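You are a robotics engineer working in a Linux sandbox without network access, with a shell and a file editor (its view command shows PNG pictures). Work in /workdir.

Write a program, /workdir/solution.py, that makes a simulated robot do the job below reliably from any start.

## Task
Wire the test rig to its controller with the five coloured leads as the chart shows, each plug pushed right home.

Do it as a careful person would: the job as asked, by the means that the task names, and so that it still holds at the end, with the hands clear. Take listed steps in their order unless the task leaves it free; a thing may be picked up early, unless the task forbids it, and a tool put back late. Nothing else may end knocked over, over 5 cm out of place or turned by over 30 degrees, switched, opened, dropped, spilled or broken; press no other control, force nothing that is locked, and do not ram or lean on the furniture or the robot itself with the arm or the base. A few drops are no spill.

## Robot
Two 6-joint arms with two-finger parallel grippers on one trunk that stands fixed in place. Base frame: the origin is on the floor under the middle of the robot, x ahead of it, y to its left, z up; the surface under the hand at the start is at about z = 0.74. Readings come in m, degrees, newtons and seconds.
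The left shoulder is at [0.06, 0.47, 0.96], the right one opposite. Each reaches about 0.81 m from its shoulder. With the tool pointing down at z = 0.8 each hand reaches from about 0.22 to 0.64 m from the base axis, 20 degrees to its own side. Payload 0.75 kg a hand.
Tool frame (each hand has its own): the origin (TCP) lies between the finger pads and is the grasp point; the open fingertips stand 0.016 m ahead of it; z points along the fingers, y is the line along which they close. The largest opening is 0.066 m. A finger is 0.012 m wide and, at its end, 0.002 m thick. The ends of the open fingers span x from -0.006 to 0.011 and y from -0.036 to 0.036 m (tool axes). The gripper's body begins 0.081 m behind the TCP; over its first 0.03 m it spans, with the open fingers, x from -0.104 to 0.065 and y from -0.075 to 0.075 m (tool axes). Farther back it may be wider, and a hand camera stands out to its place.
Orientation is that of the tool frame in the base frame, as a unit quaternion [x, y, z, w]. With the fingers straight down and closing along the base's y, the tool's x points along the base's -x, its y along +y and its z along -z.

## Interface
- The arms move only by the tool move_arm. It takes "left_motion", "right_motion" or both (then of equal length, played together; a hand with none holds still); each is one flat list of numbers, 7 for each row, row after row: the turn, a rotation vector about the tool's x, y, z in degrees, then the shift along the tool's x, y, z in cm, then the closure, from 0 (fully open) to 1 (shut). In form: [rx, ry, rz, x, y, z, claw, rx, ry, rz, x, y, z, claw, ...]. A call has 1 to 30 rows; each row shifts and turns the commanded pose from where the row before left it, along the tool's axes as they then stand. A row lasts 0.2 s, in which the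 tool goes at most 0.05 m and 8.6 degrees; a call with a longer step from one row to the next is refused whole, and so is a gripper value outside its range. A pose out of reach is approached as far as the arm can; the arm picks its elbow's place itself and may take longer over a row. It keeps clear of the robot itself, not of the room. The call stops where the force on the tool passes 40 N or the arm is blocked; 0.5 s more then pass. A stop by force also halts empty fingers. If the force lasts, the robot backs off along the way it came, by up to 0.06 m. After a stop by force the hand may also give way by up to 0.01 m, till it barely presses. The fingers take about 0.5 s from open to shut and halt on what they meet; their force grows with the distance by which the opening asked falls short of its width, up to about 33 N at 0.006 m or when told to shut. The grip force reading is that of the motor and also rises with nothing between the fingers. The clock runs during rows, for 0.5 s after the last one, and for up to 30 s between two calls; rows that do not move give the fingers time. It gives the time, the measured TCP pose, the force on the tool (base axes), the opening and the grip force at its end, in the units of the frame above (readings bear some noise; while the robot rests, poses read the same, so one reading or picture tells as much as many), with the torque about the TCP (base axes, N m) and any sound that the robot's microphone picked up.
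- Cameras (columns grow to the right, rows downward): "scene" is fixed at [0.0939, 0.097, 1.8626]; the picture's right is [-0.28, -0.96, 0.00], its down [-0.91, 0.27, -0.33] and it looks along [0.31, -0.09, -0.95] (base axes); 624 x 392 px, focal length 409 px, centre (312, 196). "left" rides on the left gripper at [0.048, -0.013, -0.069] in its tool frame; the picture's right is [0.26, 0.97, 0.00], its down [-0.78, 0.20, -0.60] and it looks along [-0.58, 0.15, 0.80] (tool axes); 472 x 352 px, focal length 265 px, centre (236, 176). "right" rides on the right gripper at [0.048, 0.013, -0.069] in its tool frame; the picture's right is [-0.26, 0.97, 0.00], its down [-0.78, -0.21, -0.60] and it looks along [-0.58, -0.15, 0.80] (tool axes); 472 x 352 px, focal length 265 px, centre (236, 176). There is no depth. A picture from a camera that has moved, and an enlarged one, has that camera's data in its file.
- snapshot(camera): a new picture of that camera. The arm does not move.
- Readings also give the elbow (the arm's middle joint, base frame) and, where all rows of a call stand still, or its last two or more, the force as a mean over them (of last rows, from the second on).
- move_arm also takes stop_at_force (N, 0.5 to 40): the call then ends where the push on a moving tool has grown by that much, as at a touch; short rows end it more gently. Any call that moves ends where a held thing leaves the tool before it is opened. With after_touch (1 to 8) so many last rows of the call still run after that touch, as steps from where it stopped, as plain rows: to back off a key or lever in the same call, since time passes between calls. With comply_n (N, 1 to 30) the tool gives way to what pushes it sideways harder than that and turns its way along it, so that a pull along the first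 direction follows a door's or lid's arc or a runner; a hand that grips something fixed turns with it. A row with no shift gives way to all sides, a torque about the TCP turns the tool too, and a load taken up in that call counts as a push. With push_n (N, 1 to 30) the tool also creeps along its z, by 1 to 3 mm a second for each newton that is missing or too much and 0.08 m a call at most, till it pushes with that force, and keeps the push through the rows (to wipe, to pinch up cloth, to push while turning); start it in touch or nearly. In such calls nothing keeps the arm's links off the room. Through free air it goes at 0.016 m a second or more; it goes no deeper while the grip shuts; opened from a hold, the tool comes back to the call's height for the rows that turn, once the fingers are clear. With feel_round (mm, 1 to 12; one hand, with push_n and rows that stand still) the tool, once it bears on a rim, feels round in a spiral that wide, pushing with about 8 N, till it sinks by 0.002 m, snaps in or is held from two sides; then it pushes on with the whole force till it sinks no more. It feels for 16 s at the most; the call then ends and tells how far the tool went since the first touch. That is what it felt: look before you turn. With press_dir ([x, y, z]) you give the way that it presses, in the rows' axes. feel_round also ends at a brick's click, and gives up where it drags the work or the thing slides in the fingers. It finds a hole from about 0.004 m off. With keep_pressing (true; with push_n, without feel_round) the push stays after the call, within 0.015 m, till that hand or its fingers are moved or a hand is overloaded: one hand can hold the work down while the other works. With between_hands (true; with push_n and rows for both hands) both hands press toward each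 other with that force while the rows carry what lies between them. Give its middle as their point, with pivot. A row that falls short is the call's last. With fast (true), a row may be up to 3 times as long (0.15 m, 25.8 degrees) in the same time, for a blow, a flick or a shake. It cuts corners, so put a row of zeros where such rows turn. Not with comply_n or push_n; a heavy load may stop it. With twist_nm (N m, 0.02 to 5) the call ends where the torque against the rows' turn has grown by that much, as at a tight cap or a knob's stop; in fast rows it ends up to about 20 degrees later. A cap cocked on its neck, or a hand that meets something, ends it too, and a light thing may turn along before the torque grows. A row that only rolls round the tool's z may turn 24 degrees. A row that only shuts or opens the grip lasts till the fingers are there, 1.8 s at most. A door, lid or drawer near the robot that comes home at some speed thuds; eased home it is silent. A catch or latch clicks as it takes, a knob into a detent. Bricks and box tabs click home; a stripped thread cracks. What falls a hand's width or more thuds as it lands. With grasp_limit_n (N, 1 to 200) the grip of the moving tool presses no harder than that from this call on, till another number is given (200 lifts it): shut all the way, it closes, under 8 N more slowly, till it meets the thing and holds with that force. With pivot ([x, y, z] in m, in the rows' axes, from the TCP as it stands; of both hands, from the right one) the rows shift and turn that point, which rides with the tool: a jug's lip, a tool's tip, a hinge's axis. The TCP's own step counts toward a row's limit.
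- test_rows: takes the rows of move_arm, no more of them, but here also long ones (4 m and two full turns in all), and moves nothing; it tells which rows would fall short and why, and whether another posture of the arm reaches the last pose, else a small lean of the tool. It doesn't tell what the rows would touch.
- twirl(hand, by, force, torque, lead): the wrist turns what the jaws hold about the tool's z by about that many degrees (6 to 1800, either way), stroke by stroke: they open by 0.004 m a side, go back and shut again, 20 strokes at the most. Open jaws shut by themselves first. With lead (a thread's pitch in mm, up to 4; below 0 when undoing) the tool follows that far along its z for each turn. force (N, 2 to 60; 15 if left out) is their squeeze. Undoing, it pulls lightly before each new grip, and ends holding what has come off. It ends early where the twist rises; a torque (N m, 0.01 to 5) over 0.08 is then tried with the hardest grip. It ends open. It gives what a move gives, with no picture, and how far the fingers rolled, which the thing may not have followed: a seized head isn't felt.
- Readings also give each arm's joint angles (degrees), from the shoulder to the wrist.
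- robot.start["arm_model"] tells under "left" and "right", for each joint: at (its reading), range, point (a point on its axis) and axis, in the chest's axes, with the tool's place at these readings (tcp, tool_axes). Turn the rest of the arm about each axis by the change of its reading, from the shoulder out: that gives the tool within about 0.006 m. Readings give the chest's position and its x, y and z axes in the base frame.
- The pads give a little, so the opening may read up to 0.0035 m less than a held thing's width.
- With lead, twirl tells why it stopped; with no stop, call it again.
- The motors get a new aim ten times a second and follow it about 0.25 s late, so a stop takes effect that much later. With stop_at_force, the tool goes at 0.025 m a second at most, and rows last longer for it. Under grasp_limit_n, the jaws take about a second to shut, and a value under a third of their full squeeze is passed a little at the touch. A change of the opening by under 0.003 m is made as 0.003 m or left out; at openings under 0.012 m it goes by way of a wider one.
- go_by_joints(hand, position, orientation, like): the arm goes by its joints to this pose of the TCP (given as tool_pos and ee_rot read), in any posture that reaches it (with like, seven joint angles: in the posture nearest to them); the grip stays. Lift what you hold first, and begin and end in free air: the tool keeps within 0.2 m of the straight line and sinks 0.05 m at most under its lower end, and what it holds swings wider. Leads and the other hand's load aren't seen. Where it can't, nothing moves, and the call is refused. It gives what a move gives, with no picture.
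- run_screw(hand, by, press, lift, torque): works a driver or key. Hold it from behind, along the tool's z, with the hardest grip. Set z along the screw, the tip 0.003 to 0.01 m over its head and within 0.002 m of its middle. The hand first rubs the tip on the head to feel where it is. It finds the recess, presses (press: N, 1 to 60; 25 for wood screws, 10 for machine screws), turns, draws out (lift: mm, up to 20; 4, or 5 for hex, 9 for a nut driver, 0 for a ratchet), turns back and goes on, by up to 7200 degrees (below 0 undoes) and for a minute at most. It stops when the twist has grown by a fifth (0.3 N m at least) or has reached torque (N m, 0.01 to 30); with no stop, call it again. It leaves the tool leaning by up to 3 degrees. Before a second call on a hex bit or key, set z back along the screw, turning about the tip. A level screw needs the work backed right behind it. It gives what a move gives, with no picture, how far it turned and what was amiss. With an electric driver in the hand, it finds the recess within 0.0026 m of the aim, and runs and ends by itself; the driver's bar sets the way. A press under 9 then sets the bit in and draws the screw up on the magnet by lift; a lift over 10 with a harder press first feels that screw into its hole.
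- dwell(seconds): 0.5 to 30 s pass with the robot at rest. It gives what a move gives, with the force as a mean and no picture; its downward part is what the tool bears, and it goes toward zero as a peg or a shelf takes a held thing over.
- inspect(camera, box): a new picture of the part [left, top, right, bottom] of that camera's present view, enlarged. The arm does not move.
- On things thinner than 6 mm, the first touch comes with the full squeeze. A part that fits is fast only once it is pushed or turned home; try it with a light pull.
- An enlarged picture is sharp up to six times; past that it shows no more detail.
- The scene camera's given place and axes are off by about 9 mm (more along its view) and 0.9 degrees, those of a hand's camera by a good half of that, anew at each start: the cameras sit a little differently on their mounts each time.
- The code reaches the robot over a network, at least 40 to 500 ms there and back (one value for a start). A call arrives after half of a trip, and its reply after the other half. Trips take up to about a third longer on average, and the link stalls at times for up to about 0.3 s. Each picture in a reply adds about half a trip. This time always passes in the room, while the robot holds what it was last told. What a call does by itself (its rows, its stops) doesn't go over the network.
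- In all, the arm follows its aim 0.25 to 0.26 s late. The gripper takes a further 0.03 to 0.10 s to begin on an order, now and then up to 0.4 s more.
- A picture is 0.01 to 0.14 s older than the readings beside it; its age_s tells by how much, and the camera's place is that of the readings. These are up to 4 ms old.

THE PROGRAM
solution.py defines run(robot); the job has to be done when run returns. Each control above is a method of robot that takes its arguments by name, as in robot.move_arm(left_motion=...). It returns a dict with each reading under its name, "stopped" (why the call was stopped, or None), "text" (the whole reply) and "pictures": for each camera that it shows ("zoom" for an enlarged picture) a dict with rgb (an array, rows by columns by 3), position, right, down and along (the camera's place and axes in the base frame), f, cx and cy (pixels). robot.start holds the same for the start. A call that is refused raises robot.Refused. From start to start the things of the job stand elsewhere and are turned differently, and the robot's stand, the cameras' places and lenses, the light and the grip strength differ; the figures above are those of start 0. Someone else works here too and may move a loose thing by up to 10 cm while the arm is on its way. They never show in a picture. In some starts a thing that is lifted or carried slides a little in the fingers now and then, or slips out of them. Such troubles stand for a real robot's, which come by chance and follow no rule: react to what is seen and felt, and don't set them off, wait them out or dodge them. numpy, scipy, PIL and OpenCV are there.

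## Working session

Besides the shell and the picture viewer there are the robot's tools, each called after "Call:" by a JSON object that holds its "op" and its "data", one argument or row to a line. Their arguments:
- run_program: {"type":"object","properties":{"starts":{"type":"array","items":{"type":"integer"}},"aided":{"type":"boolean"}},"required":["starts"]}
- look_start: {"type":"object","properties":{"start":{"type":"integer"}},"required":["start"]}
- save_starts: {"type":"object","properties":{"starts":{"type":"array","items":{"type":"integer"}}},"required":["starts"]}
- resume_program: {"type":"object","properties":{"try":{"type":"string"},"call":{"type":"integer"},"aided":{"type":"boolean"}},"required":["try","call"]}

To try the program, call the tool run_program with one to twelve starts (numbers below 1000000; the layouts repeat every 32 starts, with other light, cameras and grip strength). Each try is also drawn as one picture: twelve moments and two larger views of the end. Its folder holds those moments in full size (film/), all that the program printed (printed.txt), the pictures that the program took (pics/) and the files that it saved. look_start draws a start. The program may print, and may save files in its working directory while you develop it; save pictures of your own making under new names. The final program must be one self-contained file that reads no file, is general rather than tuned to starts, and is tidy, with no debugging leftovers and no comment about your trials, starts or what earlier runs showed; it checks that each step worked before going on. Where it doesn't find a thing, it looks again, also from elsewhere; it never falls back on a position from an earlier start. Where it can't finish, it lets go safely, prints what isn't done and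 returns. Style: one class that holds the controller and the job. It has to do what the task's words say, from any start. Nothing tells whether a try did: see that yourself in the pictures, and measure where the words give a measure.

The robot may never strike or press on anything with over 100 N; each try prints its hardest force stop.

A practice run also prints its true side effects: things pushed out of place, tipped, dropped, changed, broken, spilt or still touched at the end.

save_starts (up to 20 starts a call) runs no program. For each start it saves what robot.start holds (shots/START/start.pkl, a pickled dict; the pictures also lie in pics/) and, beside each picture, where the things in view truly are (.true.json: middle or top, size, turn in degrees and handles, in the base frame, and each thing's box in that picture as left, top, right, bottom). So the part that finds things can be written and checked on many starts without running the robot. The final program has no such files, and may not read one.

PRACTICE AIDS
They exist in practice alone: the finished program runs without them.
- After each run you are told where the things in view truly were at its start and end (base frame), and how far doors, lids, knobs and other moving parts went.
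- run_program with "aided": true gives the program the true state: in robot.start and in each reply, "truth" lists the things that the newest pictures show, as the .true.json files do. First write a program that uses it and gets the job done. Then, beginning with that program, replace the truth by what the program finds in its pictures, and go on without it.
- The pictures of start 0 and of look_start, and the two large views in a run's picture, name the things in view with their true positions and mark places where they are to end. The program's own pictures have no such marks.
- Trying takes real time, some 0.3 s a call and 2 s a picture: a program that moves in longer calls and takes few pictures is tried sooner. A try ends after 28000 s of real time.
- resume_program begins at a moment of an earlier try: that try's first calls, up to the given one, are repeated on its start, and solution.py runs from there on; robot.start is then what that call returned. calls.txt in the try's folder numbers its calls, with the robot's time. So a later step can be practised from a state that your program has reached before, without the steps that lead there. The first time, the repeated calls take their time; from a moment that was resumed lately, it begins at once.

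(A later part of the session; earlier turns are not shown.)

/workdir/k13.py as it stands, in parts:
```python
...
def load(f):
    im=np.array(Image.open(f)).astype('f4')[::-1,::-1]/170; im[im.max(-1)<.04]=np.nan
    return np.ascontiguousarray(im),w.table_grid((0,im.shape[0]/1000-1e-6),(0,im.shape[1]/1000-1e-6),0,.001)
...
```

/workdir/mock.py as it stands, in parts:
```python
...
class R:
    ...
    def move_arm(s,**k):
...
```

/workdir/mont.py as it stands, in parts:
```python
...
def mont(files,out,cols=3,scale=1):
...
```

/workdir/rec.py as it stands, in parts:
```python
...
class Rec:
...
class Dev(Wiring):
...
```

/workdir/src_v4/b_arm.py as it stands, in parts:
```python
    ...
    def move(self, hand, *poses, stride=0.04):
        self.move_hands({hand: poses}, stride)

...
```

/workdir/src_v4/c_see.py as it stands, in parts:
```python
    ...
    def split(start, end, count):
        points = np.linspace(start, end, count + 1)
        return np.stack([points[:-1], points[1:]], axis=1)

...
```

```bash
cd /workdir && sed -n 243,380p src/f_job.py
```

```text
        return carry(pose, list(product(*(np.arange(first, last + 1e-4, 0.002) for first, last in zip(low, high)))))

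    def share(self, view, mask, points, outside=0):
        """How many of the points lie on a mask of the picture."""
        return self.sample(mask, self.project(view, points), outside).mean()

    def filled(self, view, plug, colour):
        """How much of a plug's body has its colour in the picture, of the part that nothing covers."""
        rgb = self.flatten(view, self.block(plug, (0.002 - PLUG_BODY, -0.006, 0), (-0.001, 0.006, 0)))
        bare = ~np.isnan(rgb[:, 0]) & ~self.shows_others(rgb, colour)
        return self.is_colour(rgb, colour).mean() / max(bare.mean(), 0.2)

    def sight(self, hand, colour, guess, within):
        """A lying plug's pose as the hand camera shows it near the guess, and whether other leads crowd it."""
        view = self.look_past_others(hand, colour, guess, within + 0.01)
        x, y, z = guess[:3, 3]
        grid = self.table_grid((x - 0.1, x + 0.1), (y - 0.1, y + 0.1), z, 0.001)
        starts = [guess] + [plug @ half_turn for plug in self.plugs_in(self.flatten(view, grid), grid, colour)[:2]
                            for half_turn in (np.eye(4), frame((-0.032, 0, 0)) @ turn("z", 180))]
        image, outline = self.strength(view, colour), self.plug_outline(view)

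        def merit(fit):
            return np.nansum(2 * fit[1] - 1) + 20 * self.filled(view, fit[0], colour) + 4 * fit[0][:3, 0] @ guess[:3, 0]

        # The height is held at first, lest the plug and its shadow pass for a nearer plug.
        plug, _ = max((self.fit(view, image, outline, start, [0.01, 0.01, 0.0001, 20, 1, 15], reach=0.04)
                       for start in starts), key=merit)
        plug, hits = max((self.fit(view, image, outline, plug, [0.003, 0.003, 0.0015, 20, 3, 5],
                                   plug @ frame((0, aside, 0)), reach=0.012)
                          for aside in (0, -0.002, 0.002, -0.004, 0.004)), key=merit)
        self.note("sight", view, plug, hits)
        if (np.nansum(hits) < 14 or np.nanmean(hits) < 0.55 or self.filled(view, plug, colour) < 0.5
                or norm(plug[:3, 3] - guess[:3, 3]) > 0.02 + 1.5 * within):
            raise RuntimeError("no plug lies flat where it was seen")
        height = np.clip(plug[2, 3], TABLE + PLUG_RADIUS - 0.003, TABLE + PLUG_RADIUS + 0.006)
        plug = frame((*plug[:2, 3], height)) @ turn("z", heading(plug))
        return plug, self.share(view, view.others, self.block(plug, (-0.04, -0.012, 0.004), (0.012, 0.012, 0.018))) > 0.01

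    @staticmethod
    def unrolled(held):
        """A held plug's pose, rolled about its own axis till its y lies across the fingers."""
        axis = held[:3, 0]
        across = (0, 1, 0) - axis[1] * axis
        across /= norm(across)
        return frame(held[:3, 3], np.column_stack([axis, across, np.cross(axis, across)]))

    def holds(self, hand):
        return self.arms[hand].load is not None and ON_BODY[0] < self.opening(hand) < ON_BODY[1] + 0.001

    def fit_held(self, hand, view):
        """The held plug's pose in the tool's frame."""
        tool, load = self.pose(hand), self.arms[hand].load
        axis = load.pose[:3, 0] * (1, 0, 1) / norm(load.pose[:3:2, 0])
        prior = self.unrolled(frame(load.pose[:3, 3] * (1, 0, 1), axis[:, None]))
        shifts = [(x, 0, z) for x in (-0.005, 0, 0.005) for z in (-0.003, 0, 0.003)]
        plug, hits = self.best_fit(view, self.strength(view, load.colour), self.plug_outline(view), tool @ prior,
                                   [0.005, 0.0007, 0.003, 2, 5, 1.5], shifts, reach=0.025)
        self.note("held", view, plug, hits)
        if np.nansum(hits) < 15 or np.nanmean(hits) < 0.55:
            raise RuntimeError("the plug does not sit right in the fingers")
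        return self.unrolled(inverse(tool) @ plug)

    def fit_socket(self, view, socket, plug, colour, spread):
        """A socket's pose, bettered by what the picture shows of its disc past the plug."""
        pin = np.vstack([self.ring(x, 0.003, 8) for x in (0, PIN[colour])])
        for solid in (*self.plug_solids(), pin):
            self.hide(view, carry(plug, solid), 0.003)
        segments = self.circle((0, 0, 0), DISC_RADIUS, 64)
        shifts = np.mgrid[-1:2, -1:2, -1:2].reshape(3, -1).T * spread
        seen, hits = self.best_fit(view, self.strength(view, "black"), lambda pose: segments, socket,
                                   [*spread, 0.01, 0.01, 0.01], shifts, reach=0.015)
        self.note("socket", view, seen, hits, segments)
        return seen if np.nansum(hits) > 10 and np.nanmean(hits) > 0.6 else socket

    def stands_out(self, hand, colour):
        """Look down on a socket; returns how far its plug is from home, or None if it has none."""
        socket = self.target(hand, colour)
        for back, up, tilt in ((0.035, 0.095, 8), (0.06, 0.075, 15)):
            stand = socket @ frame((-back, 0, up))
            roll = self.easiest_roll(hand, [stand], tilt)
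            self.move(hand, stand @ frame((0, up * np.tan(np.radians(-roll)), 0)) @ attitude(tilt, roll))
            view = self.look(hand, self.plug_box(socket, 0.02))
            whole = deepcopy(view)
            # The socket's disc may have the plug's own colour.
            self.hide(view, carry(socket, self.ring(0, DISC_RADIUS + 0.003, 16)))
            plug, hits = self.best_fit(view, self.strength(view, colour), self.plug_outline(view), socket,
                                       [0.005, 0.002, 0.0002, 20, 3, 3],
                                       [(x, 0, 0) for x in (0, -0.004, -0.008, -0.012)], reach=0.02)
            self.note("sight", view, plug, hits)
            if np.nansum(hits) >= 12 and self.filled(view, plug, colour) >= 0.4:
                return -(inverse(self.fit_socket(whole, socket, plug, colour, (0.002, 0.002, 0.0001))) @ plug)[0, 3]
        return None

    # -------------------------------------------------------------- handling

    def hover(self, hand, pose):
        """Go to a pose over the table, by a high way where it is far."""
        here = self.pose(hand)
        high = [frame((0, 0, max(TABLE + 0.18 - end[2, 3], 0))) @ end for end in (here, pose)]
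        self.move(hand, *([] if is_close(pose, here, 0.08, 45) else high), pose)

    def line_up(self, hand, colour, plug, spaces):
        """Bring the open fingers round a lying plug; returns its pose, the grip and whether other leads crowd it."""
        grip = self.plan_grip(hand, plug, spaces)
        self.set_claw(hand, 0.05)
        for plans_left in (2, 1, 0):
            over = hovering(plug @ grip.tool)
            self.hover(hand, over)
            plug, _ = self.sight(hand, colour, plug, 0.04)
            if plans_left:
                grip = self.plan_grip(hand, plug, spaces)
            if is_close(hovering(plug @ grip.tool), over, 0.045, 25):
                break
        self.note("plan", hand, grip.way, grip.firm, round(grip.cost, 1), self.room(plug @ grip.tool, grip.opening))
        self.set_claw(hand, grip.opening + 0.012)
        self.move(hand, plug @ grip.tool @ frame((0, 0, -0.035)), stride=0.02)
        plug, crowded = self.sight(hand, colour, plug, 0.006)
        if crowded:
            plug = self.edge_in(hand, colour, plug, grip)
        else:
            self.set_claw(hand, grip.opening)
            self.settle(hand, plug @ grip.tool @ frame((0, 0, -0.016)), 0.0015, 3)
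        self.move(hand, plug @ grip.tool @ frame((0, 0, -0.006)), stride=0.012)
        self.settle(hand, plug @ grip.tool, 0.001, 3)
        return plug, grip, crowded

    def edge_in(self, hand, colour, plug, grip):
        """Slide the shut fingers over a plug and open them there, so that no other lead gets between them.

        Returns the plug's pose after that.
        """
        tips = carry(grip.tool, (HEEL, TIP_FRONT))
        rise = PLUG_RADIUS + 0.0015 - (tips[:, 1:] @ -grip.tool[1:3, 2]).min() / norm(grip.tool[1:3, 2])
        entry = plug @ grip.tool @ frame((0, 0, -rise / norm(grip.tool[1:3, 2])))
        above = frame((0, 0, -0.04))
        self.move(hand, entry @ above, stride=0.02)
        view = self.look_past_others(hand, colour, plug, 0.04)
```

```bash
cd /workdir && cat lg.py rec.py views.py mont.py x.py; ls runs/026_start4 | head -80; wc -l runs/026_start4/log.txt runs/026_start11/log.txt
```

```text
import sys,re
d,a,b=sys.argv[1],int(sys.argv[2]),int(sys.argv[3]); skip=sys.argv[4] if len(sys.argv)>4 else 'zzzz'; n=0
for l in open(f'runs/{d}/log.txt'):
    m=re.search(r'\[(\d+)\] |STOP (\d+)',l)
    if m: n=int(m[1] or m[2])
    if a<=n<=b and not re.search(skip,l): print(re.sub(r'\s+',' ',l.strip().replace('; the commanded pose is now the measured one','').replace('(the readings are from after the stop)',''))[:150])
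import pickle,time,traceback
from PIL import Image
np.set_printoptions(precision=4,suppress=True,linewidth=170)
class Rec:
    def __init__(s,r): s.r=r; s.start=r.start; s.Refused=r.Refused; s.st=r.start; s.pics=[]; s.n=0; s.truth=None; s.w=None
    def __getattr__(s,n):
        def f(**k):
            r=getattr(s.r,n)(**k); s.n+=1
            if r.get('truth'): s.truth=r['truth']
            if 'left_tool_pos' in r: s.st=r
            if r.get('stopped'): print('  STOP',s.n,r['stopped'])
            return r
        return f
LOG=[]
def mm(v): return np.round(1000*np.asarray(v),1)
def dg(v): return np.round(np.degrees(v),1)
class Dev(Wiring):
    k=0
    def note(s,tag,*a):
        if tag in('sight','held','socket'):
            view,pose,hits=a[:3]; segs=a[3] if len(a)>3 else s.plug_outline(view)(pose)
            im=np.clip(view.rgb*170,0,255); im[view.hidden>0]=im[view.hidden>0]*.8+(25,0,25); im=im.astype('u1')
            for i,q in enumerate(s.project(view,carry(pose,segs.mean(1)))):
                c=(0,255,255) if len(hits)!=len(segs) or hits[i]==1 else (255,0,255) if hits[i]==0 else (120,120,120)
                if np.abs(q).max()<3000: cv2.circle(im,(int(q[0]),int(q[1])),1,c,-1)
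            s.k+=1; Image.fromarray(im).save(f'o{s.robot.n:03d}_{s.k:03d}_{tag}.jpg',quality=90)
            print(f' [{s.robot.n}]',tag,mm(pose[:3,3]),'ypr',Rotation.from_matrix(pose[:3,:3]).as_euler('ZYX',degrees=True).round(1),'hits',int(np.nansum(hits)),int(np.sum(hits==0)))
        elif tag in('edge','foul'):
            view,pose=a[:2]; im=np.clip(view.rgb*170,0,255); im[view.hidden>0]=im[view.hidden>0]*.8+(25,0,25); im=im.astype('u1')
            pts=[(carry(pose,s.plug_outline(view)(pose).mean(1)),(0,255,255))]+[(carry(t,[(x,0,z) for x in(-.002,.011) for z in(.016,.01,.004)]),c) for t,c in zip(a[2:-1],((255,255,0),(255,0,0)))]
            for P,c in pts:
                for q in s.project(view,P): cv2.circle(im,(int(q[0]),int(q[1])),2,c,-1)
            s.k+=1; Image.fromarray(im).save(f'o{s.robot.n:03d}_{s.k:03d}_{tag}.jpg',quality=90); print(f' [{s.robot.n}]',tag,*[mm(t[:3,3]) for t in a[2:-1]],round(float(a[-1]),3))
        elif tag=='scan': Image.fromarray(np.clip(np.nan_to_num(a[0][::-1,::-1])*170,0,255).astype('u1')).save(f'scan{s.robot.n:03d}.jpg',quality=92)
        else: print(f' [{s.robot.n}]',tag,*[round(float(x),4) if isinstance(x,float) else x if not isinstance(x,np.ndarray) else mm(x[:3,3]) if x.shape==(4,4) else mm(x) for x in a])
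    def connect(s,colour,plugs):
        print(f'== [{s.robot.n}] t={s.state["time_s"]}',colour,*[(h,*mm(p[:2,3]).tolist(),round(heading(p)),'space',float(mm(s.elbow_room(colour,p)))) for h,p in plugs.items()]); Wiring.connect(s,colour,plugs)
        if s.robot.truth: print('   truth',[(t['centre'],t['tilt']) for t in s.robot.truth if t['name']==colour+' plug'])
    def scan(s,closely=False):
        s.dump(f'w{s.robot.n:03d}.pkl'); r=Wiring.scan(s,closely); print(f' [{s.robot.n}] loose',closely,{c:[(*np.round(1000*p[:2,3]).astype(int).tolist(),round(heading(p))) for p in v] for c,v in r.items() if v}); return r
    def insert(s,hand,colour):
        print(f' [{s.robot.n}] insert',hand,colour); s.dump(f'i{s.robot.n:03d}.pkl'); Wiring.insert(s,hand,colour)
    def survey(s,h):
        Wiring.survey(s,h); print('survey',h,s.robot.n,dg(s.arms[h].offsets),mm(s.boxes[h].pose[:3,3]),round(heading(s.boxes[h].pose),2))
    def play(s,rows):
        r=Wiring.play(s,rows)
        for h in rows: LOG.append((h,s.robot.n,s.arms[h].aim,s.reading(h),s.joints(h),s.state[h+'_ft_force'],s.state[h+'_moment'],bool(r),False))
        return r
    def drive(s,ways,*a,**k):
        r=Wiring.drive(s,ways,*a,**k)
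        if r and 'reach' in r: print('  STOP',s.robot.n,r)
        for h,p in ways.items():
            m=gap(p[-1],s.pose(h))
            if not r and not is_close(p[-1],s.pose(h),.02,5): print(f' [{s.robot.n}] FAR',h,mm(p[-1][:3,3]),mm(m[:3]),dg(m[3:]),dg(s.joints(h)))
        return r
    def settle(s,hand,goal,*a,**k):
        n=s.robot.n; m0=gap(goal,s.pose(hand)); Wiring.settle(s,hand,goal,*a,**k); m=gap(goal,s.pose(hand))
        print(f' [{s.robot.n}] settle',mm(m0[:3]),dg(m0[3:]),'->',mm(m[:3]),dg(m[3:]),s.robot.n-n,'calls F',s.state[hand+'_ft_force'])
    def dump(s,name='w.pkl'):
        pickle.dump({k:v for k,v in vars(s).items() if k not in('robot','table','state')},open(name,'wb'))
def revive(robot,name):
    r=Rec(robot); w=Dev.__new__(Dev); vars(w).update(pickle.load(open(name,'rb'))); w.robot=r; w.state=robot.start
    return r,w
def logged(w,job):
    import sys,io
    t0=time.time(); out=sys.stdout; sys.stdout=open('log.txt','w')
    try: job()
    except Exception: traceback.print_exc(file=sys.stdout); traceback.print_exc(file=out)
    finally:
        sys.stdout.close(); sys.stdout=out; pickle.dump(LOG,open('moves.pkl','wb'))
        L=open('log.txt').read().split('\n'); print('\n'.join(l[:110] for l in L if ' lead: ' in l or l.startswith(('Stopped','Not done')))); print('gaps',[round(1000*float(v),1) for v in w.plugged.values()],'real',round(time.time()-t0))
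def run(robot):
    w=Dev(Rec(robot)); logged(w,w.run)
import dev,glob,re,json,pickle,numpy as np,cv2
from PIL import Image
M=dev.module(); globals().update({k:v for k,v in vars(M).items() if not k.startswith('__')})
def wiring(run):
    w=M.Wiring.__new__(M.Wiring); vars(w).update(pickle.load(open(sorted(glob.glob(f'runs/{run}/w*.pkl'))[0],'rb'))); w.note=lambda *a:None; w.LOG=pickle.load(open(f'runs/{run}/moves.pkl','rb')); w.run_=run; return w
def view(w,n,opening=None):
    calls=[int(l.split()[0]) for l in open(f'runs/{w.run_}/calls.txt') if 'inspect' in l]
    fs=sorted(glob.glob(f'runs/{w.run_}/pics/*_zoom.png'),key=lambda f:int(f.split('/')[-1].split('_')[0])); f=fs[calls.index(n)]
    p=json.load(open(f[:-3]+'json')); p['rgb']=np.array(Image.open(f).convert('RGB'))
    e=min([[x for x in w.LOG if x[1]<n and x[0]==h][-1] for h in SIDE],key=lambda x:norm(x[3][:3,3]-p['position'])); h=e[0]
    w.state={h+'_tool_pos':e[3][:3,3],h+'_ee_rot':Rotation.from_matrix(e[3][:3,:3]).as_quat(),h+'_joint angles':np.degrees(np.insert(e[4],2,0)),h+'_opening':opening}
    v=w.view_of(p); v.pose=w.pose(h)@w.arms[h].mount; w.hide_fingers(v,w.pose(h),opening); return h,v
def sights(run):
    L=open(f'runs/{run}/log.txt').read().split('\n'); col=None; out=[]; second=False
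    for i,l in enumerate(L):
        if l.startswith('=='): col=l.split()[3]
        m=re.match(r' \[(\d+)\] sight \[(.*?)\] ypr \[(.*?)\] hits (\d+) (\d+)',l)
        if m and float(m[2].split()[2])<785: out.append((run,int(m[1]),col,np.array(m[2].split(),float)/1000,float(m[3].split()[0]),int(m[4]),int(m[5]),' plan ' in L[i-1]))
    return out
import sys,glob,numpy as np,cv2
from PIL import Image
def mont(files,out,cols=3,scale=1):
    ims=[]
    for f in files:
        im=np.array(Image.open(f).convert('RGB'))
        if scale!=1: im=cv2.resize(im,None,fx=scale,fy=scale,interpolation=cv2.INTER_CUBIC if scale>1 else cv2.INTER_AREA)
        cv2.putText(im,f.split('/')[-1][:-4],(3,12),0,0.45,(255,0,255),1); ims.append(im)
    H=max(i.shape[0] for i in ims);W=max(i.shape[1] for i in ims)
    rows=(len(ims)+cols-1)//cols
    g=np.zeros((rows*H,cols*W,3),'u1')
    for k,i in enumerate(ims): g[k//cols*H:k//cols*H+i.shape[0],k%cols*W:k%cols*W+i.shape[1]]=i
    Image.fromarray(g).save(out)
if __name__=='__main__':
    mont(sys.argv[3:],'v/m.png',int(sys.argv[1]),float(sys.argv[2]))
def run(robot):
    import glob,re
    t=robot.start['time_s']
    for d,n in CASES:
        for l in open(f'/workdir/runs/{d}/calls.txt'):
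            if int(l.split()[0])==n and abs(float(l.split()[1])-t)<1.5: case=d,n
    r,w=revive(robot,f'/workdir/runs/{case[0]}/w{case[1]:03d}.pkl'); r.n=case[1]; w.shunned=[]; w.troubles=[]
    def job():
        w.plug_all(6)
        if len(w.troubles)<6: w.check_all()
    logged(w,job)
CASES=[('022_start41',442),('022_start41',530),('022_start12',170),('022_start12',524)]
calls.txt
film
film.png
i073.pkl
i089.pkl
i133.pkl
i151.pkl
i195.pkl
i212.pkl
i283.pkl
i299.pkl
i621.pkl
log.txt
moves.pkl
o029_001_sight.jpg
o031_002_sight.jpg
o033_003_edge.jpg
o038_004_sight.jpg
o046_005_foul.jpg
o048_006_sight.jpg
o050_007_sight.jpg
o062_008_sight.jpg
o064_009_sight.jpg
o066_010_sight.jpg
o075_011_held.jpg
o075_012_socket.jpg
o089_013_sight.jpg
o089_014_socket.jpg
o092_015_held.jpg
o092_016_socket.jpg
o1011_138_sight.jpg
o1013_139_sight.jpg
o1031_140_sight.jpg
o1033_141_sight.jpg
o1045_142_sight.jpg
o1047_143_sight.jpg
o1059_144_sight.jpg
o1061_145_sight.jpg
o106_017_sight.jpg
o106_018_socket.jpg
o1073_146_sight.jpg
o1075_147_sight.jpg
o1087_148_sight.jpg
o1089_149_sight.jpg
o1138_150_sight.jpg
o1140_151_sight.jpg
o1152_152_sight.jpg
o1154_153_sight.jpg
o115_019_sight.jpg
o1166_154_sight.jpg
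o1168_155_sight.jpg
o117_020_sight.jpg
o1180_156_sight.jpg
o1182_157_sight.jpg
o1194_158_sight.jpg
o1196_159_sight.jpg
o1211_160_sight.jpg
o1211_161_socket.jpg
o1213_162_sight.jpg
o1213_163_socket.jpg
o1215_164_sight.jpg
o1215_165_socket.jpg
o1217_166_sight.jpg
o1219_167_sight.jpg
o1221_168_sight.jpg
o1221_169_socket.jpg
o1224_170_sight.jpg
o1224_171_socket.jpg
o1226_172_sight.jpg
o1226_173_socket.jpg
o1228_174_sight.jpg
o1228_175_socket.jpg
o1230_176_sight.jpg
o1230_177_socket.jpg
o1232_178_sight.jpg
o1232_179_socket.jpg
o125_021_sight.jpg
o1271_180_sight.jpg
o1273_181_sight.jpg
o127_022_sight.jpg
  1473 runs/026_start4/log.txt
   503 runs/026_start11/log.txt
  1976 total
```

```bash
cd /workdir && grep -n "==\| lead: " runs/026_start4/log.txt | cut -c1-150 | head -24; python3 lg.py 026_start4 325 420 'settle'
```

```text
4:== [26] t=39.7 blue ('left', 359.2, 414.0, 98, 'space', 35.29999923706055) ('right', 449.1, -289.8, -83, 'space', 44.099998474121094)
63:== [112] t=156.2 black ('left', 221.1, 290.1, 90, 'space', 24.799999237060547) ('right', 229.1, -395.9, -90, 'space', 48.400001525878906)
113:== [175] t=239.6 red ('left', 317.2, 394.0, 98, 'space', 58.099998474121094) ('right', 323.1, -337.9, -90, 'space', 40.099998474121094)
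160:== [233] t=316.7 yellow ('left', 255.4, 269.0, 112, 'space', 7.800000190734863) ('right', 421.1, -383.9, -90, 'space', 141.89999389648438)
221:== [322] t=424.4 green ('left', 249.1, 410.1, 90, 'space', 93.19999694824219) ('right', 275.1, -343.8, -83, 'space', 172.10000610351562)
252:left hand, green lead: the plug cannot be gripped firmly
254:== [397] t=518.1 green ('left', 247.1, 410.1, 90, 'space', 96.19999694824219) ('right', 275.1, -343.8, -83, 'space', 172.10000610351562)
285:left hand, green lead: the plug cannot be gripped firmly
288:== [504] t=656.1 green ('left', 247.2, 412.0, 98, 'space', 114.4000015258789) ('right', 281.1, -343.8, -83, 'space', 129.6999969482422)
325:left hand, green lead: the plug cannot be gripped firmly
329:== [611] t=794.4 green ('right', 281.1, -343.8, -83, 'space', 130.5)
354:== [643] t=835.9 green ('left', 249.1, 358.1, 90, 'space', 89.9000015258789)
394:left hand, green lead: the plug cannot be gripped firmly
396:== [719] t=933.5 green ('left', 249.1, 358.1, 90, 'space', 89.69999694824219)
441:left hand, green lead: the plug cannot be gripped firmly
445:== [826] t=1073.1 green ('left', 251.2, 358.0, 98, 'space', 87.80000305175781)
483:left hand, green lead: the plug cannot be gripped firmly
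491:left hand, green lead: the socket is empty
501:== [952] t=1243.4 green ('left', 249.1, 358.1, 90, 'space', 89.69999694824219)
559:left hand, green lead: the plug cannot be gripped firmly
561:== [1028] t=1342.0 green ('left', 249.1, 358.1, 90, 'space', 89.69999694824219)
627:left hand, green lead: the plug cannot be gripped firmly
634:== [1135] t=1481.2 green ('left', 251.2, 356.0, 98, 'space', 86.9000015258789)
702:left hand, green lead: the plug cannot be gripped firmly
[325] sight [253. 408.4 746.6] ypr [92.4 0.7 2. ] hits 42 0
[325] plan left (0.016, 0, 25.0, 0, 0.024, 0.0005) True 0.0 0.0063
[327] sight [252.7 407.8 746. ] ypr [92.3 1. 0.9] hits 65 0
[334] gripped left 0.012
[338] sight [250.7 409.4 745.6] ypr [93.2 0.3 -1.2] hits 45 0
[338] plan left (0.024, 0, 25.0, 0, 0.024, 0.0005) False 36.6 0.0049
[340] sight [250. 407.9 746.1] ypr [93.3 1.3 -5. ] hits 59 0
[348] gripped left 0.0
[352] sight [250.7 409.9 746.4] ypr [93.1 0.7 -4.8] hits 49 0
[352] plan left (0.008, 0, 10, 8, 0.024, 0.0005) False 38.0 0.0164
[354] sight [250.6 408.8 746.5] ypr [93.2 0.7 -5.7] hits 74 0
[362] gripped left 0.0
[366] sight [250.2 408.1 746. ] ypr [93.2 1.1 -2.2] hits 36 0
[366] plan left (0.043, 0, 25.0, 0, 0.0165, 0.0005) False 53.5 0.0055
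[368] sight [250.7 407.6 746.2] ypr [93.1 1.1 -5.5] hits 47 0
[376] gripped left 0.0
[380] sight [251.1 409.3 746.1] ypr [93. 0.9 -5.2] hits 47 0
[380] plan left (0.016, 0, 25.0, 0, 0.024, 0.004) False 61.7 0.0048
[382] sight [250.7 407.5 746.5] ypr [92.9 0.9 -5.5] hits 65 0
[390] gripped left 0.0
left hand, green lead: the plug cannot be gripped firmly
[397] loose False {'green': [(275, -344, -83), (247, 410, 90)]}
== [397] t=518.1 green ('left', 247.1, 410.1, 90, 'space', 96.19999694824219) ('right', 275.1, -343.8, -83, 'space', 172.10000610351562)
[400] sight [250.6 407.5 746.8] ypr [93.3 1.9 -2.9] hits 41 0
[400] plan left (0.016, 0, 25.0, 8, 0.024, 0.0005) True 8.0 0.0181
[402] sight [250.2 407.9 746.1] ypr [93.7 2. -4.7] hits 62 0
[410] gripped left 0.0
[414] sight [250.5 409.8 746.5] ypr [93.2 0.8 -5.2] hits 49 0
[414] plan left (0.008, 0, 10, 8, 0.024, 0.0005) False 38.0 0.0162
[416] sight [250.8 408.8 746.6] ypr [93.1 0.4 -5.9] hits 74 0
```

```bash
cd /workdir && grep -n "==\| lead: " runs/026_start11/log.txt | cut -c1-150 | head -24; python3 lg.py 026_start11 0 140 'settle|press'
```

```text
4:== [24] t=35.0 yellow ('left', 415.4, 361.5, 90, 'space', 74.5) ('right', 425.4, -330.5, -90, 'space', 48.70000076293945)
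50:== [81] t=103.5 blue ('left', 367.4, 279.3, 82, 'space', 19.700000762939453) ('right', 267.4, -426.4, -83, 'space', 35.5)
58:right hand, blue lead: no plug lies flat where it was seen
60:== [100] t=133.4 black ('left', 331.4, 371.3, 82, 'space', 57.79999923706055) ('right', 384.0, -286.2, -45, 'space', 22.0)
68:right hand, black lead: no plug lies flat where it was seen
70:== [119] t=162.0 red ('left', 339.4, 291.3, 82, 'space', 23.799999237060547) ('right', 333.4, -446.5, -90, 'space', 60.0)
78:right hand, red lead: no plug lies flat where it was seen
80:== [140] t=193.7 green ('left', 259.4, 237.5, 90, 'space', 67.80000305175781) ('right', 227.4, -524.5, -90, 'space', 88.4000015258789)
126:== [203] t=269.2 blue ('left', 367.4, 279.3, 82, 'space', 19.700000762939453) ('right', 267.4, -426.4, -83, 'space', 59.0)
138:right hand, blue lead: no plug lies flat where it was seen
143:== [233] t=309.1 red ('left', 341.4, 291.3, 82, 'space', 36.20000076293945) ('right', 333.4, -446.5, -90, 'space', 64.0)
151:right hand, red lead: no plug lies flat where it was seen
153:== [252] t=339.0 black ('left', 331.4, 371.3, 82, 'space', 56.79999923706055) ('right', 380.6, -291.4, -53, 'space', 26.600000381469727)
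161:right hand, black lead: no plug lies flat where it was seen
163:== [271] t=367.8 blue ('left', 369.3, 240.9, 75, 'space', 28.799999237060547) ('right', 259.4, -460.5, -90, 'space', 65.9000015258789)
171:right hand, blue lead: no plug lies flat where it was seen
173:== [292] t=399.7 blue ('left', 369.3, 242.9, 75, 'space', 27.899999618530273) ('right', 259.4, -460.5, -90, 'space', 65.9000015258789)
181:right hand, blue lead: no plug lies flat where it was seen
184:== [342] t=466.0 black ('left', 343.4, 373.3, 82, 'space', 59.599998474121094)
208:== [372] t=503.4 black ('right', 361.2, -279.4, -68, 'space', 17.5)
210:right hand, black lead: no plug lies flat where it was seen
212:== [380] t=517.8 black ('right', 361.2, -281.4, -68, 'space', 17.5)
214:right hand, black lead: no plug lies flat where it was seen
219:left hand, red lead: the socket is empty
survey right 11 [ 0.2 0.1 0.1 -1.4 -1.2 0.6] [ 499.4 -217.5 739.4] 0.13
survey left 20 [ 0.7 0.3 -0.3 -3.9 -2. -1.3] [504.6 211.1 740. ] 0.22
[24] loose False {'red': [(339, 289, 82), (333, -447, -90)], 'black': [(333, 371, 82), (386, -288, -45)], 'yellow': [(415, 361, 90), (425, -331, -90)]
== [24] t=35.0 yellow ('left', 415.4, 361.5, 90, 'space', 74.5) ('right', 425.4, -330.5, -90, 'space', 48.70000076293945)
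[27] sight [427.9 359.7 747.6] ypr [90.4 1.1 -3.8] hits 42 0
[27] plan left (0.016, 0, 25.0, -8, 0.024, 0.0005) True 8.0 0.0127
[29] sight [427.4 358.2 747.6] ypr [90.6 1.1 -3.5] hits 60 0
[34] gripped left 0.0146
[36] sight [ 427.6 -330.1 747.1] ypr [-89.8 0.1 -0.7] hits 41 0
[36] plan right (0.016, 0, 25.0, 8, 0.024, 0.0005) True 8.0 0.0073
[38] sight [ 427.3 -328. 747.6] ypr [-89.8 0.7 -0.3] hits 68 0
[42] gripped right 0.0146
[43] insert left yellow
[45] held [467.3 212.3 791. ] ypr [ 0.7 -1.4 1.6] hits 36 3
[45] socket [504.5 211.2 790.6] ypr [0.2 0. 0. ] hits 37 0
[45] inhand [-13.9 0.2 20.6] 23.6 -0.0 0.0067
[59] sight [505.1 211.5 790.1] ypr [ 0.3 -0.2 8.4] hits 34 0
[59] socket [505.3 211.8 790. ] ypr [0.2 0. 0. ] hits 38 0
[59] seat left yellow 0.2
[59] insert right yellow
[61] held [ 457.6 -287.2 788.4] ypr [ 0.7 -2.1 -2.9] hits 49 0
[61] socket [ 499.4 -288.1 789. ] ypr [0.1 0. 0. ] hits 45 0
[61] inhand [-12.5 -0.1 20.9] 22.2 0.0 0.0119
[75] sight [ 499.4 -287.6 789.4] ypr [-0.2 -1.6 -5.5] hits 38 0
[75] socket [ 499.3 -287.6 789.4] ypr [0.1 0. 0. ] hits 39 0
[75] seat right yellow -0.1
[81] loose False {'red': [(333, -447, -90), (341, 291, 82)], 'black': [(384, -288, -45), (331, 371, 82)], 'green': [(227, -525, -90), (259, 237, 90)],
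== [81] t=103.5 blue ('left', 367.4, 279.3, 82, 'space', 19.700000762939453) ('right', 267.4, -426.4, -83, 'space', 35.5)
[84] sight [381.5 280.4 747.9] ypr [79.8 0.1 -6.4] hits 39 0
[84] plan left (0.016, 0, 25.0, 0, 0.024, 0.0005) True 0.0 0.0265
[86] sight [381.6 278.4 748. ] ypr [80. 1.4 -5. ] hits 61 0
[90] gripped left 0.0146
[92] sight [ 268. -423.6 747. ] ypr [-86.8 -0.5 -3.9] hits 42 0
right hand, blue lead: no plug lies flat where it was seen
[100] loose False {'red': [(333, -447, -90), (339, 291, 82)], 'black': [(331, 371, 82), (384, -286, -45)], 'green': [(227, -525, -90), (259, 237, 90)]
== [100] t=133.4 black ('left', 331.4, 371.3, 82, 'space', 57.79999923706055) ('right', 384.0, -286.2, -45, 'space', 22.0)
[103] sight [345.8 370.2 747.7] ypr [82.3 0.8 3.8] hits 38 2
[103] plan left (0.016, 0, 25.0, 0, 0.024, 0.0005) True 0.0 0.0834
[105] sight [345.1 369.5 747.7] ypr [82.1 0.1 2.3] hits 60 0
[109] gripped left 0.0146
[111] sight [ 386. -288.6 746.8] ypr [-49.8 0.9 -2.4] hits 40 3
right hand, black lead: no plug lies flat where it was seen
[119] loose False {'red': [(333, -447, -90), (339, 291, 82)], 'black': [(331, 373, 82), (381, -289, -53)], 'green': [(227, -525, -90), (259, 237, 90)]
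== [119] t=162.0 red ('left', 339.4, 291.3, 82, 'space', 23.799999237060547) ('right', 333.4, -446.5, -90, 'space', 60.0)
[122] sight [354.7 293.3 747.5] ypr [80.6 0.4 -3.8] hits 40 0
[122] plan left (0.016, 0, 25.0, 0, 0.024, 0.0005) True 0.0 0.043
[124] sight [354.3 291.5 747.7] ypr [80.7 1. -5. ] hits 60 1
[130] gripped left 0.0146
[132] sight [ 333.4 -446.5 747.4] ypr [-90. 0. 0.] hits 0 0
right hand, red lead: no plug lies flat where it was seen
[140] loose False {'red': [(341, 293, 82), (333, -447, -90)], 'black': [(331, 371, 82), (383, -291, -53)], 'green': [(227, -525, -90), (259, 237, 90)]
== [140] t=193.7 green ('left', 259.4, 237.5, 90, 'space', 67.80000305175781) ('right', 227.4, -524.5, -90, 'space', 88.4000015258789)
```

```bash
cd /workdir && python3 lg.py 026_start4 325 350; python3 -c "
import mont,glob
f=lambda d,ns:[glob.glob(f'runs/{d}/o{n:03d}_*')[0] for n in ns]
mont.mont(f('026_start11',[92,111,132,36]),'v/m.png',2,1)
mont.mont(f('026_start4',[325,327,338,340]),'v/m2.png',2,1)"
```

```text
[325] sight [253. 408.4 746.6] ypr [92.4 0.7 2. ] hits 42 0
[325] plan left (0.016, 0, 25.0, 0, 0.024, 0.0005) True 0.0 0.0063
[327] sight [252.7 407.8 746. ] ypr [92.3 1. 0.9] hits 65 0
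[329] settle [ -2.2 7.1 -16.8] [-0. -0.1 -0.2] -> [-0.9 -0. 0.6] [-0.1 0.2 -0.2] 2 calls F [0.7, -1.9, 6.4]
[333] settle [ 0. 4.7 -9.9] [-0. -0.1 0. ] -> [ 0.5 4.3 -9.6] [-0.1 -0.2 0.1] 3 calls F [2.2, -1.7, 6.6]
[334] gripped left 0.012
[338] sight [250.7 409.4 745.6] ypr [93.2 0.3 -1.2] hits 45 0
[338] plan left (0.024, 0, 25.0, 0, 0.024, 0.0005) False 36.6 0.0049
[340] sight [250. 407.9 746.1] ypr [93.3 1.3 -5. ] hits 59 0
[343] settle [ -1.4 8.6 -26.6] [ 0.6 -0.1 0. ] -> [-0. 0.6 -9.6] [-0.1 0.1 -0. ] 3 calls F [-4.5, 3.3, 3.5]
[347] settle [ -0.1 2.9 -15.6] [ 0.1 -0. -0.3] -> [ -1.2 -1. -14.9] [0.1 0. 0.1] 3 calls F [-3.1, 1.0, 2.8]
[348] gripped left 0.0
```

View /workdir/v/m.png

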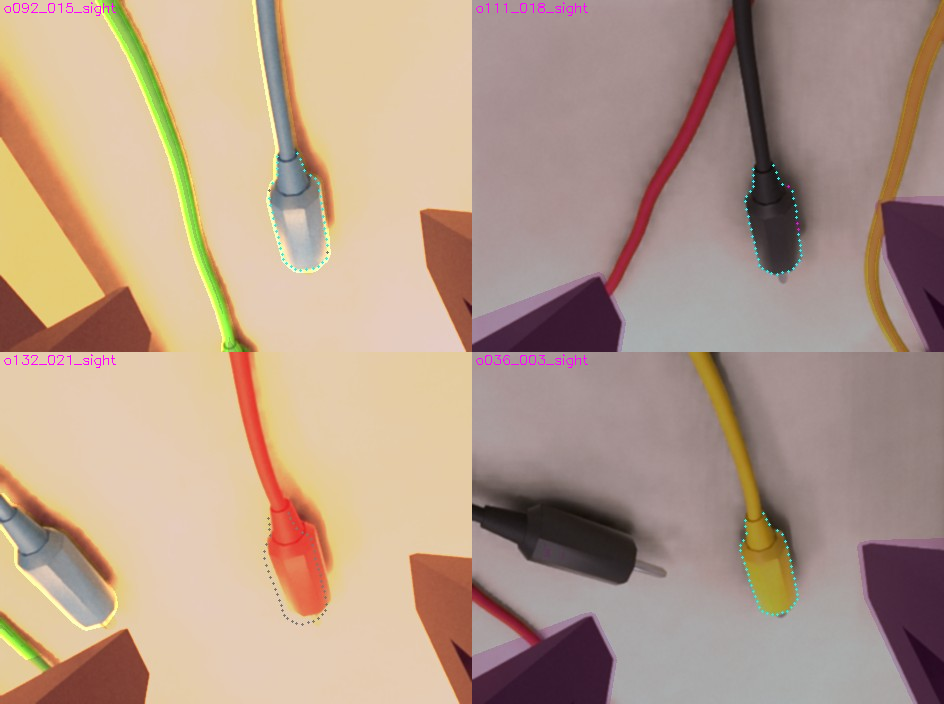

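View /workdir/v/m2.png

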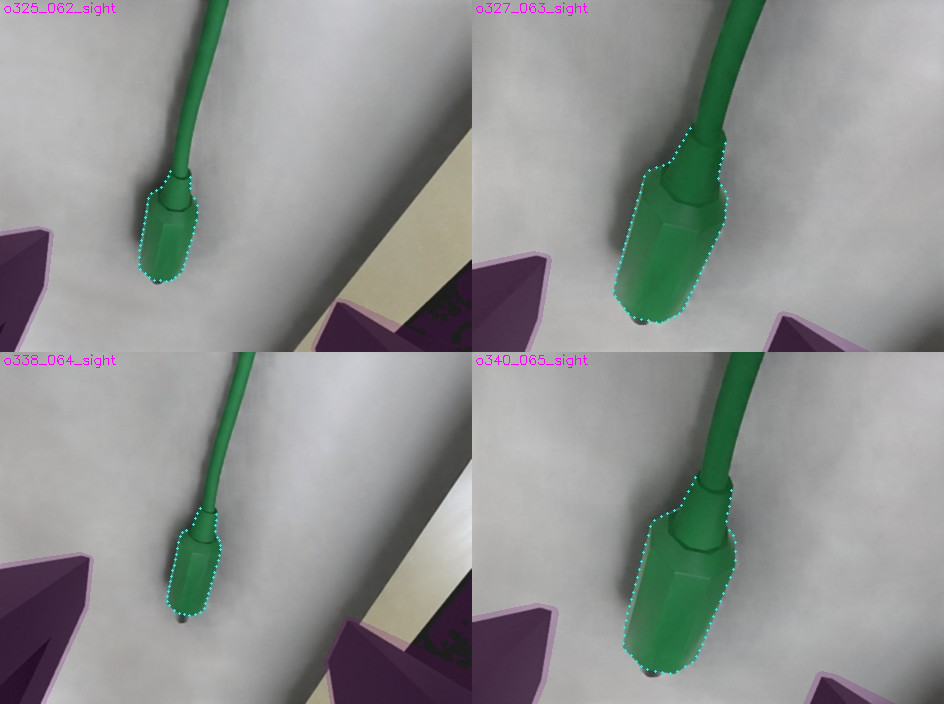

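```bash
cd /workdir && python3 -c "
import pickle,numpy as np
np.set_printoptions(precision=1,suppress=True,linewidth=170)
L=pickle.load(open('runs/026_start4/moves.pkl','rb'))
for h,n,aim,rd,j,F,M,st,_ in L:
    if h=='left' and (n in range(100,130) or 225<n<240 or 312<=n<=350 or 392<n<412): print(n,1000*rd[:3,3],1000*(aim[:3,3]-rd[:3,3]),np.degrees(j),F,st)
"; sed -n 320,336p runs/026_start4/calls.txt | cut -c1-250
```

```text
107 [378.8 101.  940.8] [-3.7 -0.1 11.7] [49.8 22.8 81.7 -1.5 68.1 52.8] [9.6, -11.5, -1.5] False
109 [   8.8  164.2 1033.9] [-2.6 -1.8  0.1] [ 97.3 -10.7 106.9   3.5  81.3  98.8] [1.8, 8.4, -4.8] False
113 [ 192.4  189.1 1032.1] [ 0.6 -2.5 -1.4] [ 61.6 -10.5 107.1   5.   81.1  63.3] [-5.4, 8.4, -5.8] False
114 [258.  222.6 835. ] [-4.2  1.1 -5.8] [ 43.   21.5 110.8  14.1  70.5 127.1] [1.4, -1.6, 4.0] False
116 [235.  243.5 788.8] [-3.9  4.5 -5.3] [ 50.6  26.7 114.6   2.7  65.4 142.5] [1.6, -1.4, 5.0] False
118 [229.3 253.4 770.5] [-3.8  4.4 -4.1] [ 51.1  28.7 116.7   1.3  62.1 142.7] [2.0, -1.6, 5.3] False
119 [227.9 257.7 763.2] [-3.6  5.1 -4.4] [ 51.   29.2 117.9   1.1  59.9 142.6] [1.9, -1.4, 5.0] False
120 [225.3 261.3 757.2] [-3.4  3.8 -4. ] [ 50.9  29.7 118.8   1.1  58.5 142.6] [0.7, -2.1, 5.0] False
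121 [226.7 259.9 757.5] [-2.1  0.9 -2.7] [ 50.9  30.  118.3   1.1  58.9 142.6] [-4.2, 7.3, 3.4] False
122 [226.4 260.2 757.1] [-2.2 -0.2  3. ] [ 50.9  29.8 118.6   1.1  58.5 142.2] [8.1, -7.3, -2.5] False
123 [226.3 260.2 757.2] [-2.1 -0.2  2.9] [ 50.9  29.8 118.6   1.1  58.5 142.1] [2.1, -2.2, 0.2] False
228 [384.3 408.9 943.4] [-1.1 -0.9 -0.8] [  9.2  -7.4 122.1   3.   54.6  11.2] [11.2, -1.0, -2.1] False
230 [   5.2  170.8 1021.6] [ 4.1 -7.3  2.7] [ 98.2 -10.6 109.2   3.3  80.2  99.9] [1.6, 9.0, -4.3] False
234 [ 195.3  186.9 1037.7] [ 3.8 -4.8 -4.5] [ 61.1  -9.9 105.5   5.3  82.3  62.8] [-5.9, 7.1, -4.5] False
235 [285.  181.9 840.1] [ -1.1   1.5 -11.7] [ 51.1  19.4 108.7   2.   59.6 166.3] [1.2, -0.9, 4.9] False
237 [277.8 217.4 790.5] [-3.9  2.3 -9.8] [ 49.2  21.4 118.3   0.1  47.5 163. ] [1.2, -2.3, 5.6] False
239 [274.8 215.9 808.3] [ 1.2 -7.   4.9] [ 49.8  18.9 117.8   0.   50.9 162.7] [1.0, -0.8, -8.4] False
317 [378.7 251.  940.4] [-0.3 -1.7 -0.1] [ 34.7   4.  109.1  -0.4  58.2  37.9] [10.1, -6.7, -1.4] False
319 [   5.3  170.  1024.2] [ 4.  -8.5  0.2] [ 98.2 -10.9 109.1   3.4  80.   99.4] [1.6, 9.0, -5.8] False
323 [ 192.3  185.5 1035. ] [ 6.8 -4.6 -4.3] [ 61.9  -9.7 105.8   5.   81.9  63.7] [-6.1, 7.6, -5.0] False
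324 [258.9 320.5 824.6] [-1.6  1.2 -7.4] [ 42.9  13.1 126.8  -8.4  61.6 140.4] [0.6, -1.7, 5.7] False
326 [249.6 367.7 785.3] [-3.9  1.1 -5.4] [ 40.9  13.6 139.  -19.1  45.8 154. ] [2.7, -3.0, 3.3] False
328 [249.4 373.7 770. ] [-6.   2.8 -6.4] [ 40.3  16.4 140.2 -21.6  41.7 156.5] [0.8, -2.0, 5.5] False
329 [248.5 375.5 768.2] [-6.9  2.7 -5.7] [ 40.1  16.8 140.4 -21.7  41.5 156.6] [0.7, -1.9, 6.4] False
330 [247.3 377.5 764.3] [-6.8  5.1 -9.9] [ 39.9  17.4 140.7 -22.2  40.6 156.6] [2.0, -3.3, 6.2] False
331 [247.1 377.7 764.2] [ -6.6  10.  -19.4] [ 39.9  17.5 140.8 -22.2  40.5 156.6] [0.1, -3.0, 5.7] False
332 [247.  377.9 764.1] [ -6.3  14.8 -28.8] [ 39.9  17.5 140.8 -22.2  40.5 156.6] [0.0, -1.8, 6.2] False
333 [246.8 378.  764. ] [ -5.8  19.4 -32.1] [ 39.8  17.5 140.8 -22.2  40.5 156.6] [2.2, -1.7, 6.6] False
334 [246.7 378.5 764.2] [ -5.7  18.9 -32.3] [ 39.8  17.5 140.8 -22.3  40.5 156.7] [-1.0, -0.9, 9.5] False
335 [246.8 378.9 764.2] [ -5.8  18.5 -32.3] [ 39.7  17.5 140.9 -22.3  40.5 156.7] [0.1, -0.6, 6.0] False
336 [247.2 357.  816.6] [ -0.1  11.9 -24.6] [ 43.2   8.1 137.2 -16.7  53.4 152.3] [0.0, 1.1, -9.4] False
337 [251.1 336.3 843.2] [ -0.6  15.  -27.2] [ 38.1  -2.3 139.6  -4.8  48.  138.4] [7.8, -7.6, -3.3] False
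339 [247.  357.9 795.2] [ -0.5  15.3 -31.9] [ 42.3  11.8 138.1 -16.8  48.1 153.6] [-4.3, 4.1, 4.2] False
341 [246.1 368.3 779.2] [ -4.4  18.9 -33.1] [ 41.4  14.7 139.5 -19.5  44.6 156.1] [-0.1, -1.7, 6.2] False
342 [245.9 368.  778.5] [ -1.2  13.9 -31.7] [ 41.6  15.  139.4 -19.5  44.6 156.5] [-4.3, 4.1, 5.1] False
343 [245.6 366.5 778.4] [ -1.1  14.8 -31.6] [ 41.7  15.  139.4 -19.3  44.5 156.2] [-4.5, 3.3, 3.5] False
344 [245.5 371.1 770.1] [ -4.6  20.1 -32.8] [ 40.8  16.5 140.  -20.1  42.4 156.8] [1.1, -2.7, 6.1] False
345 [245.2 373.9 769.8] [ -4.5  20.8 -37.8] [ 40.7  16.5 140.3 -20.8  42.4 157.1] [2.5, -2.8, 1.7] False
346 [244.7 375.2 769.9] [ -3.8  20.2 -37.9] [ 40.6  16.5 140.4 -20.9  42.5 157.1] [2.7, -3.4, 2.6] False
347 [246.6 375.1 769.3] [ -0.9  16.3 -36.8] [ 40.1  16.5 140.4 -20.9  41.8 156.6] [-3.1, 1.0, 2.8] False
348 [247.4 374.8 769.1] [ -1.7  16.6 -36.6] [ 40.1  16.5 140.4 -21.1  41.7 156.7] [-1.9, 0.8, 2.6] False
349 [247.9 374.6 769. ] [ -2.2  16.8 -36.5] [ 40.1  16.5 140.4 -21.2  41.6 156.8] [-0.5, -0.6, 1.2] False
350 [246.4 354.2 828.4] [  1.1  12.5 -31.3] [ 43.2   5.9 136.5 -15.2  55.8 151.9] [0.6, 1.0, -8.9] False
393 [242.9 359.6 944.9] [  1.9  14.5 -27.6] [ 43.  -11.7 128.3 -12.9  80.5 143.2] [1.6, -0.8, -7.3] False
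394 [   5.3  173.9 1041.7] [  1.8   5.  -33.4] [ 97.7 -11.8 106.6   4.2  83.8  99.4] [2.0, 9.4, -2.9] False
398 [ 191.9  184.6 1046. ] [  5.5   8.8 -37.7] [ 61.6 -10.  104.    5.7  83.8  63.3] [-5.7, 7.2, -4.1] False
399 [255.4 316.6 840.3] [ -2.   19.6 -41.1] [ 44.   10.6 126.3  -8.2  64.5 140.9] [0.3, -0.8, 5.7] False
401 [255.9 363.4 803.5] [ -5.1  20.6 -38.5] [ 37.   13.2 133.5 -11.6  54.8 142.1] [1.4, -2.3, 4.8] False
403 [251.4 373.1 787.1] [ -5.9  20.8 -39.4] [ 35.9  15.2 135.8 -12.7  50.4 142.9] [1.3, -2.2, 6.2] False
404 [250.5 373.9 786.3] [ -6.1  19.  -38.6] [ 36.2  15.4 136.  -13.2  50.3 143.4] [2.4, -0.4, 5.5] False
405 [251.6 373.4 786.4] [ -2.1  16.7 -38. ] [ 36.2  15.6 135.6 -13.1  50.6 143.4] [-6.0, 3.7, 5.5] False
406 [249.3 377.4 778.2] [ -6.2  19.9 -39.2] [ 35.6  16.6 136.7 -13.5  48.1 143.8] [1.0, -1.7, 5.1] False
407 [248.7 379.7 772.6] [ -6.4  20.4 -38.9] [ 35.3  17.6 137.2 -14.   46.6 144. ] [1.7, -2.2, 5.7] False
408 [248.5 379.6 772.1] [ -2.4  17.  -37.9] [ 35.5  17.9 137.1 -14.3  46.8 144.7] [-4.9, 3.6, 6.2] False
409 [249.4 380.3 771.5] [ -2.7  17.8 -37.3] [ 35.4  17.9 137.  -14.5  46.6 144.6] [-5.2, 3.1, 5.8] False
410 [250.  379.9 771.2] [ -3.3  18.2 -37. ] [ 35.3  18.  137.  -14.5  46.5 144.6] [-2.6, 1.3, 5.9] False
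411 [250.2 380.  771.2] [ -3.5  18.1 -37. ] [ 35.3  18.  137.  -14.5  46.5 144.6] [-3.0, 1.0, 2.7] False
320 424.6 s inspect
321 425.0 s inspect
322 425.4 s inspect
323 429.4 s move_arm
324 433.8 s move_arm
325 434.0 s inspect
326 436.1 s move_arm
327 436.3 s inspect
328 437.7 s move_arm
329 438.6 s move_arm
330 439.6 s move_arm
331 440.6 s move_arm
332 441.5 s move_arm
333 442.4 s move_arm
334 443.5 s move_arm
335 444.7 s move_arm
336 446.2 s move_arm
```

```bash
cd /workdir && python3 -c "
import glob,mont
calls=[int(l.split()[0]) for l in open('runs/026_start11/calls.txt') if 'inspect' in l]
fs=sorted(glob.glob('runs/026_start11/pics/*_zoom.png'),key=lambda f:int(f.split('/')[-1].split('_')[0]))
mont.mont([fs[calls.index(n)] for n in (92,111,132,36)],'v/m.png',2,.7)"
```

```text
(no output)
```

View /workdir/v/m.png

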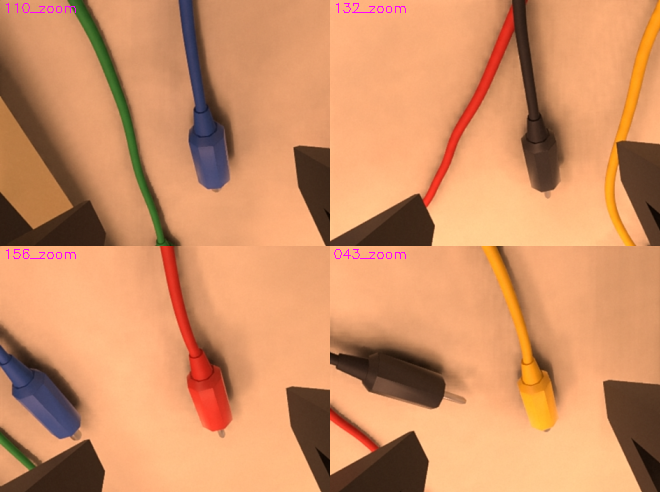

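```bash
cd /workdir && cat mk.py && cat > x10.py <<'EOF'
def run(robot):
    import pickle
    L=pickle.load(open('/workdir/runs/026_start4/moves.pkl','rb'))
    w=Dev(Rec(robot))
    print(np.degrees(w.arms['left'].limits).round(0).tolist())
    P={n:rd for h,n,aim,rd,*_ in L if h=='left'}
    w.move('left',P[324]); w.move('left',P[326],P[328],stride=.02)
    print(w.state['text'][:300])
    for k in range(4):
        r=robot.test_rows(left_motion=[0,0,0,0,0,.5*(k+1),0]); print(k,r['text'][:400]); 
    print(list(r))
    for k in range(4):
        r=robot.move_arm(left_motion=[0,0,0,0,0,.5,0]); print(k,r['stopped'],r['text'][:500].replace('\n',' | '))
    print(list(r))
EOF
python3 mk.py rec.py x10.py
```

```text
import sys,dev,re
src=dev.source()
if len(sys.argv)==1: src=re.sub(r'(?m)^ *self\.note\(.*\n','',src)
for f in sys.argv[1:]: src+='\n'+open(f).read()
open('/workdir/solution.py','w').write(src); compile(src,'s','exec')
```

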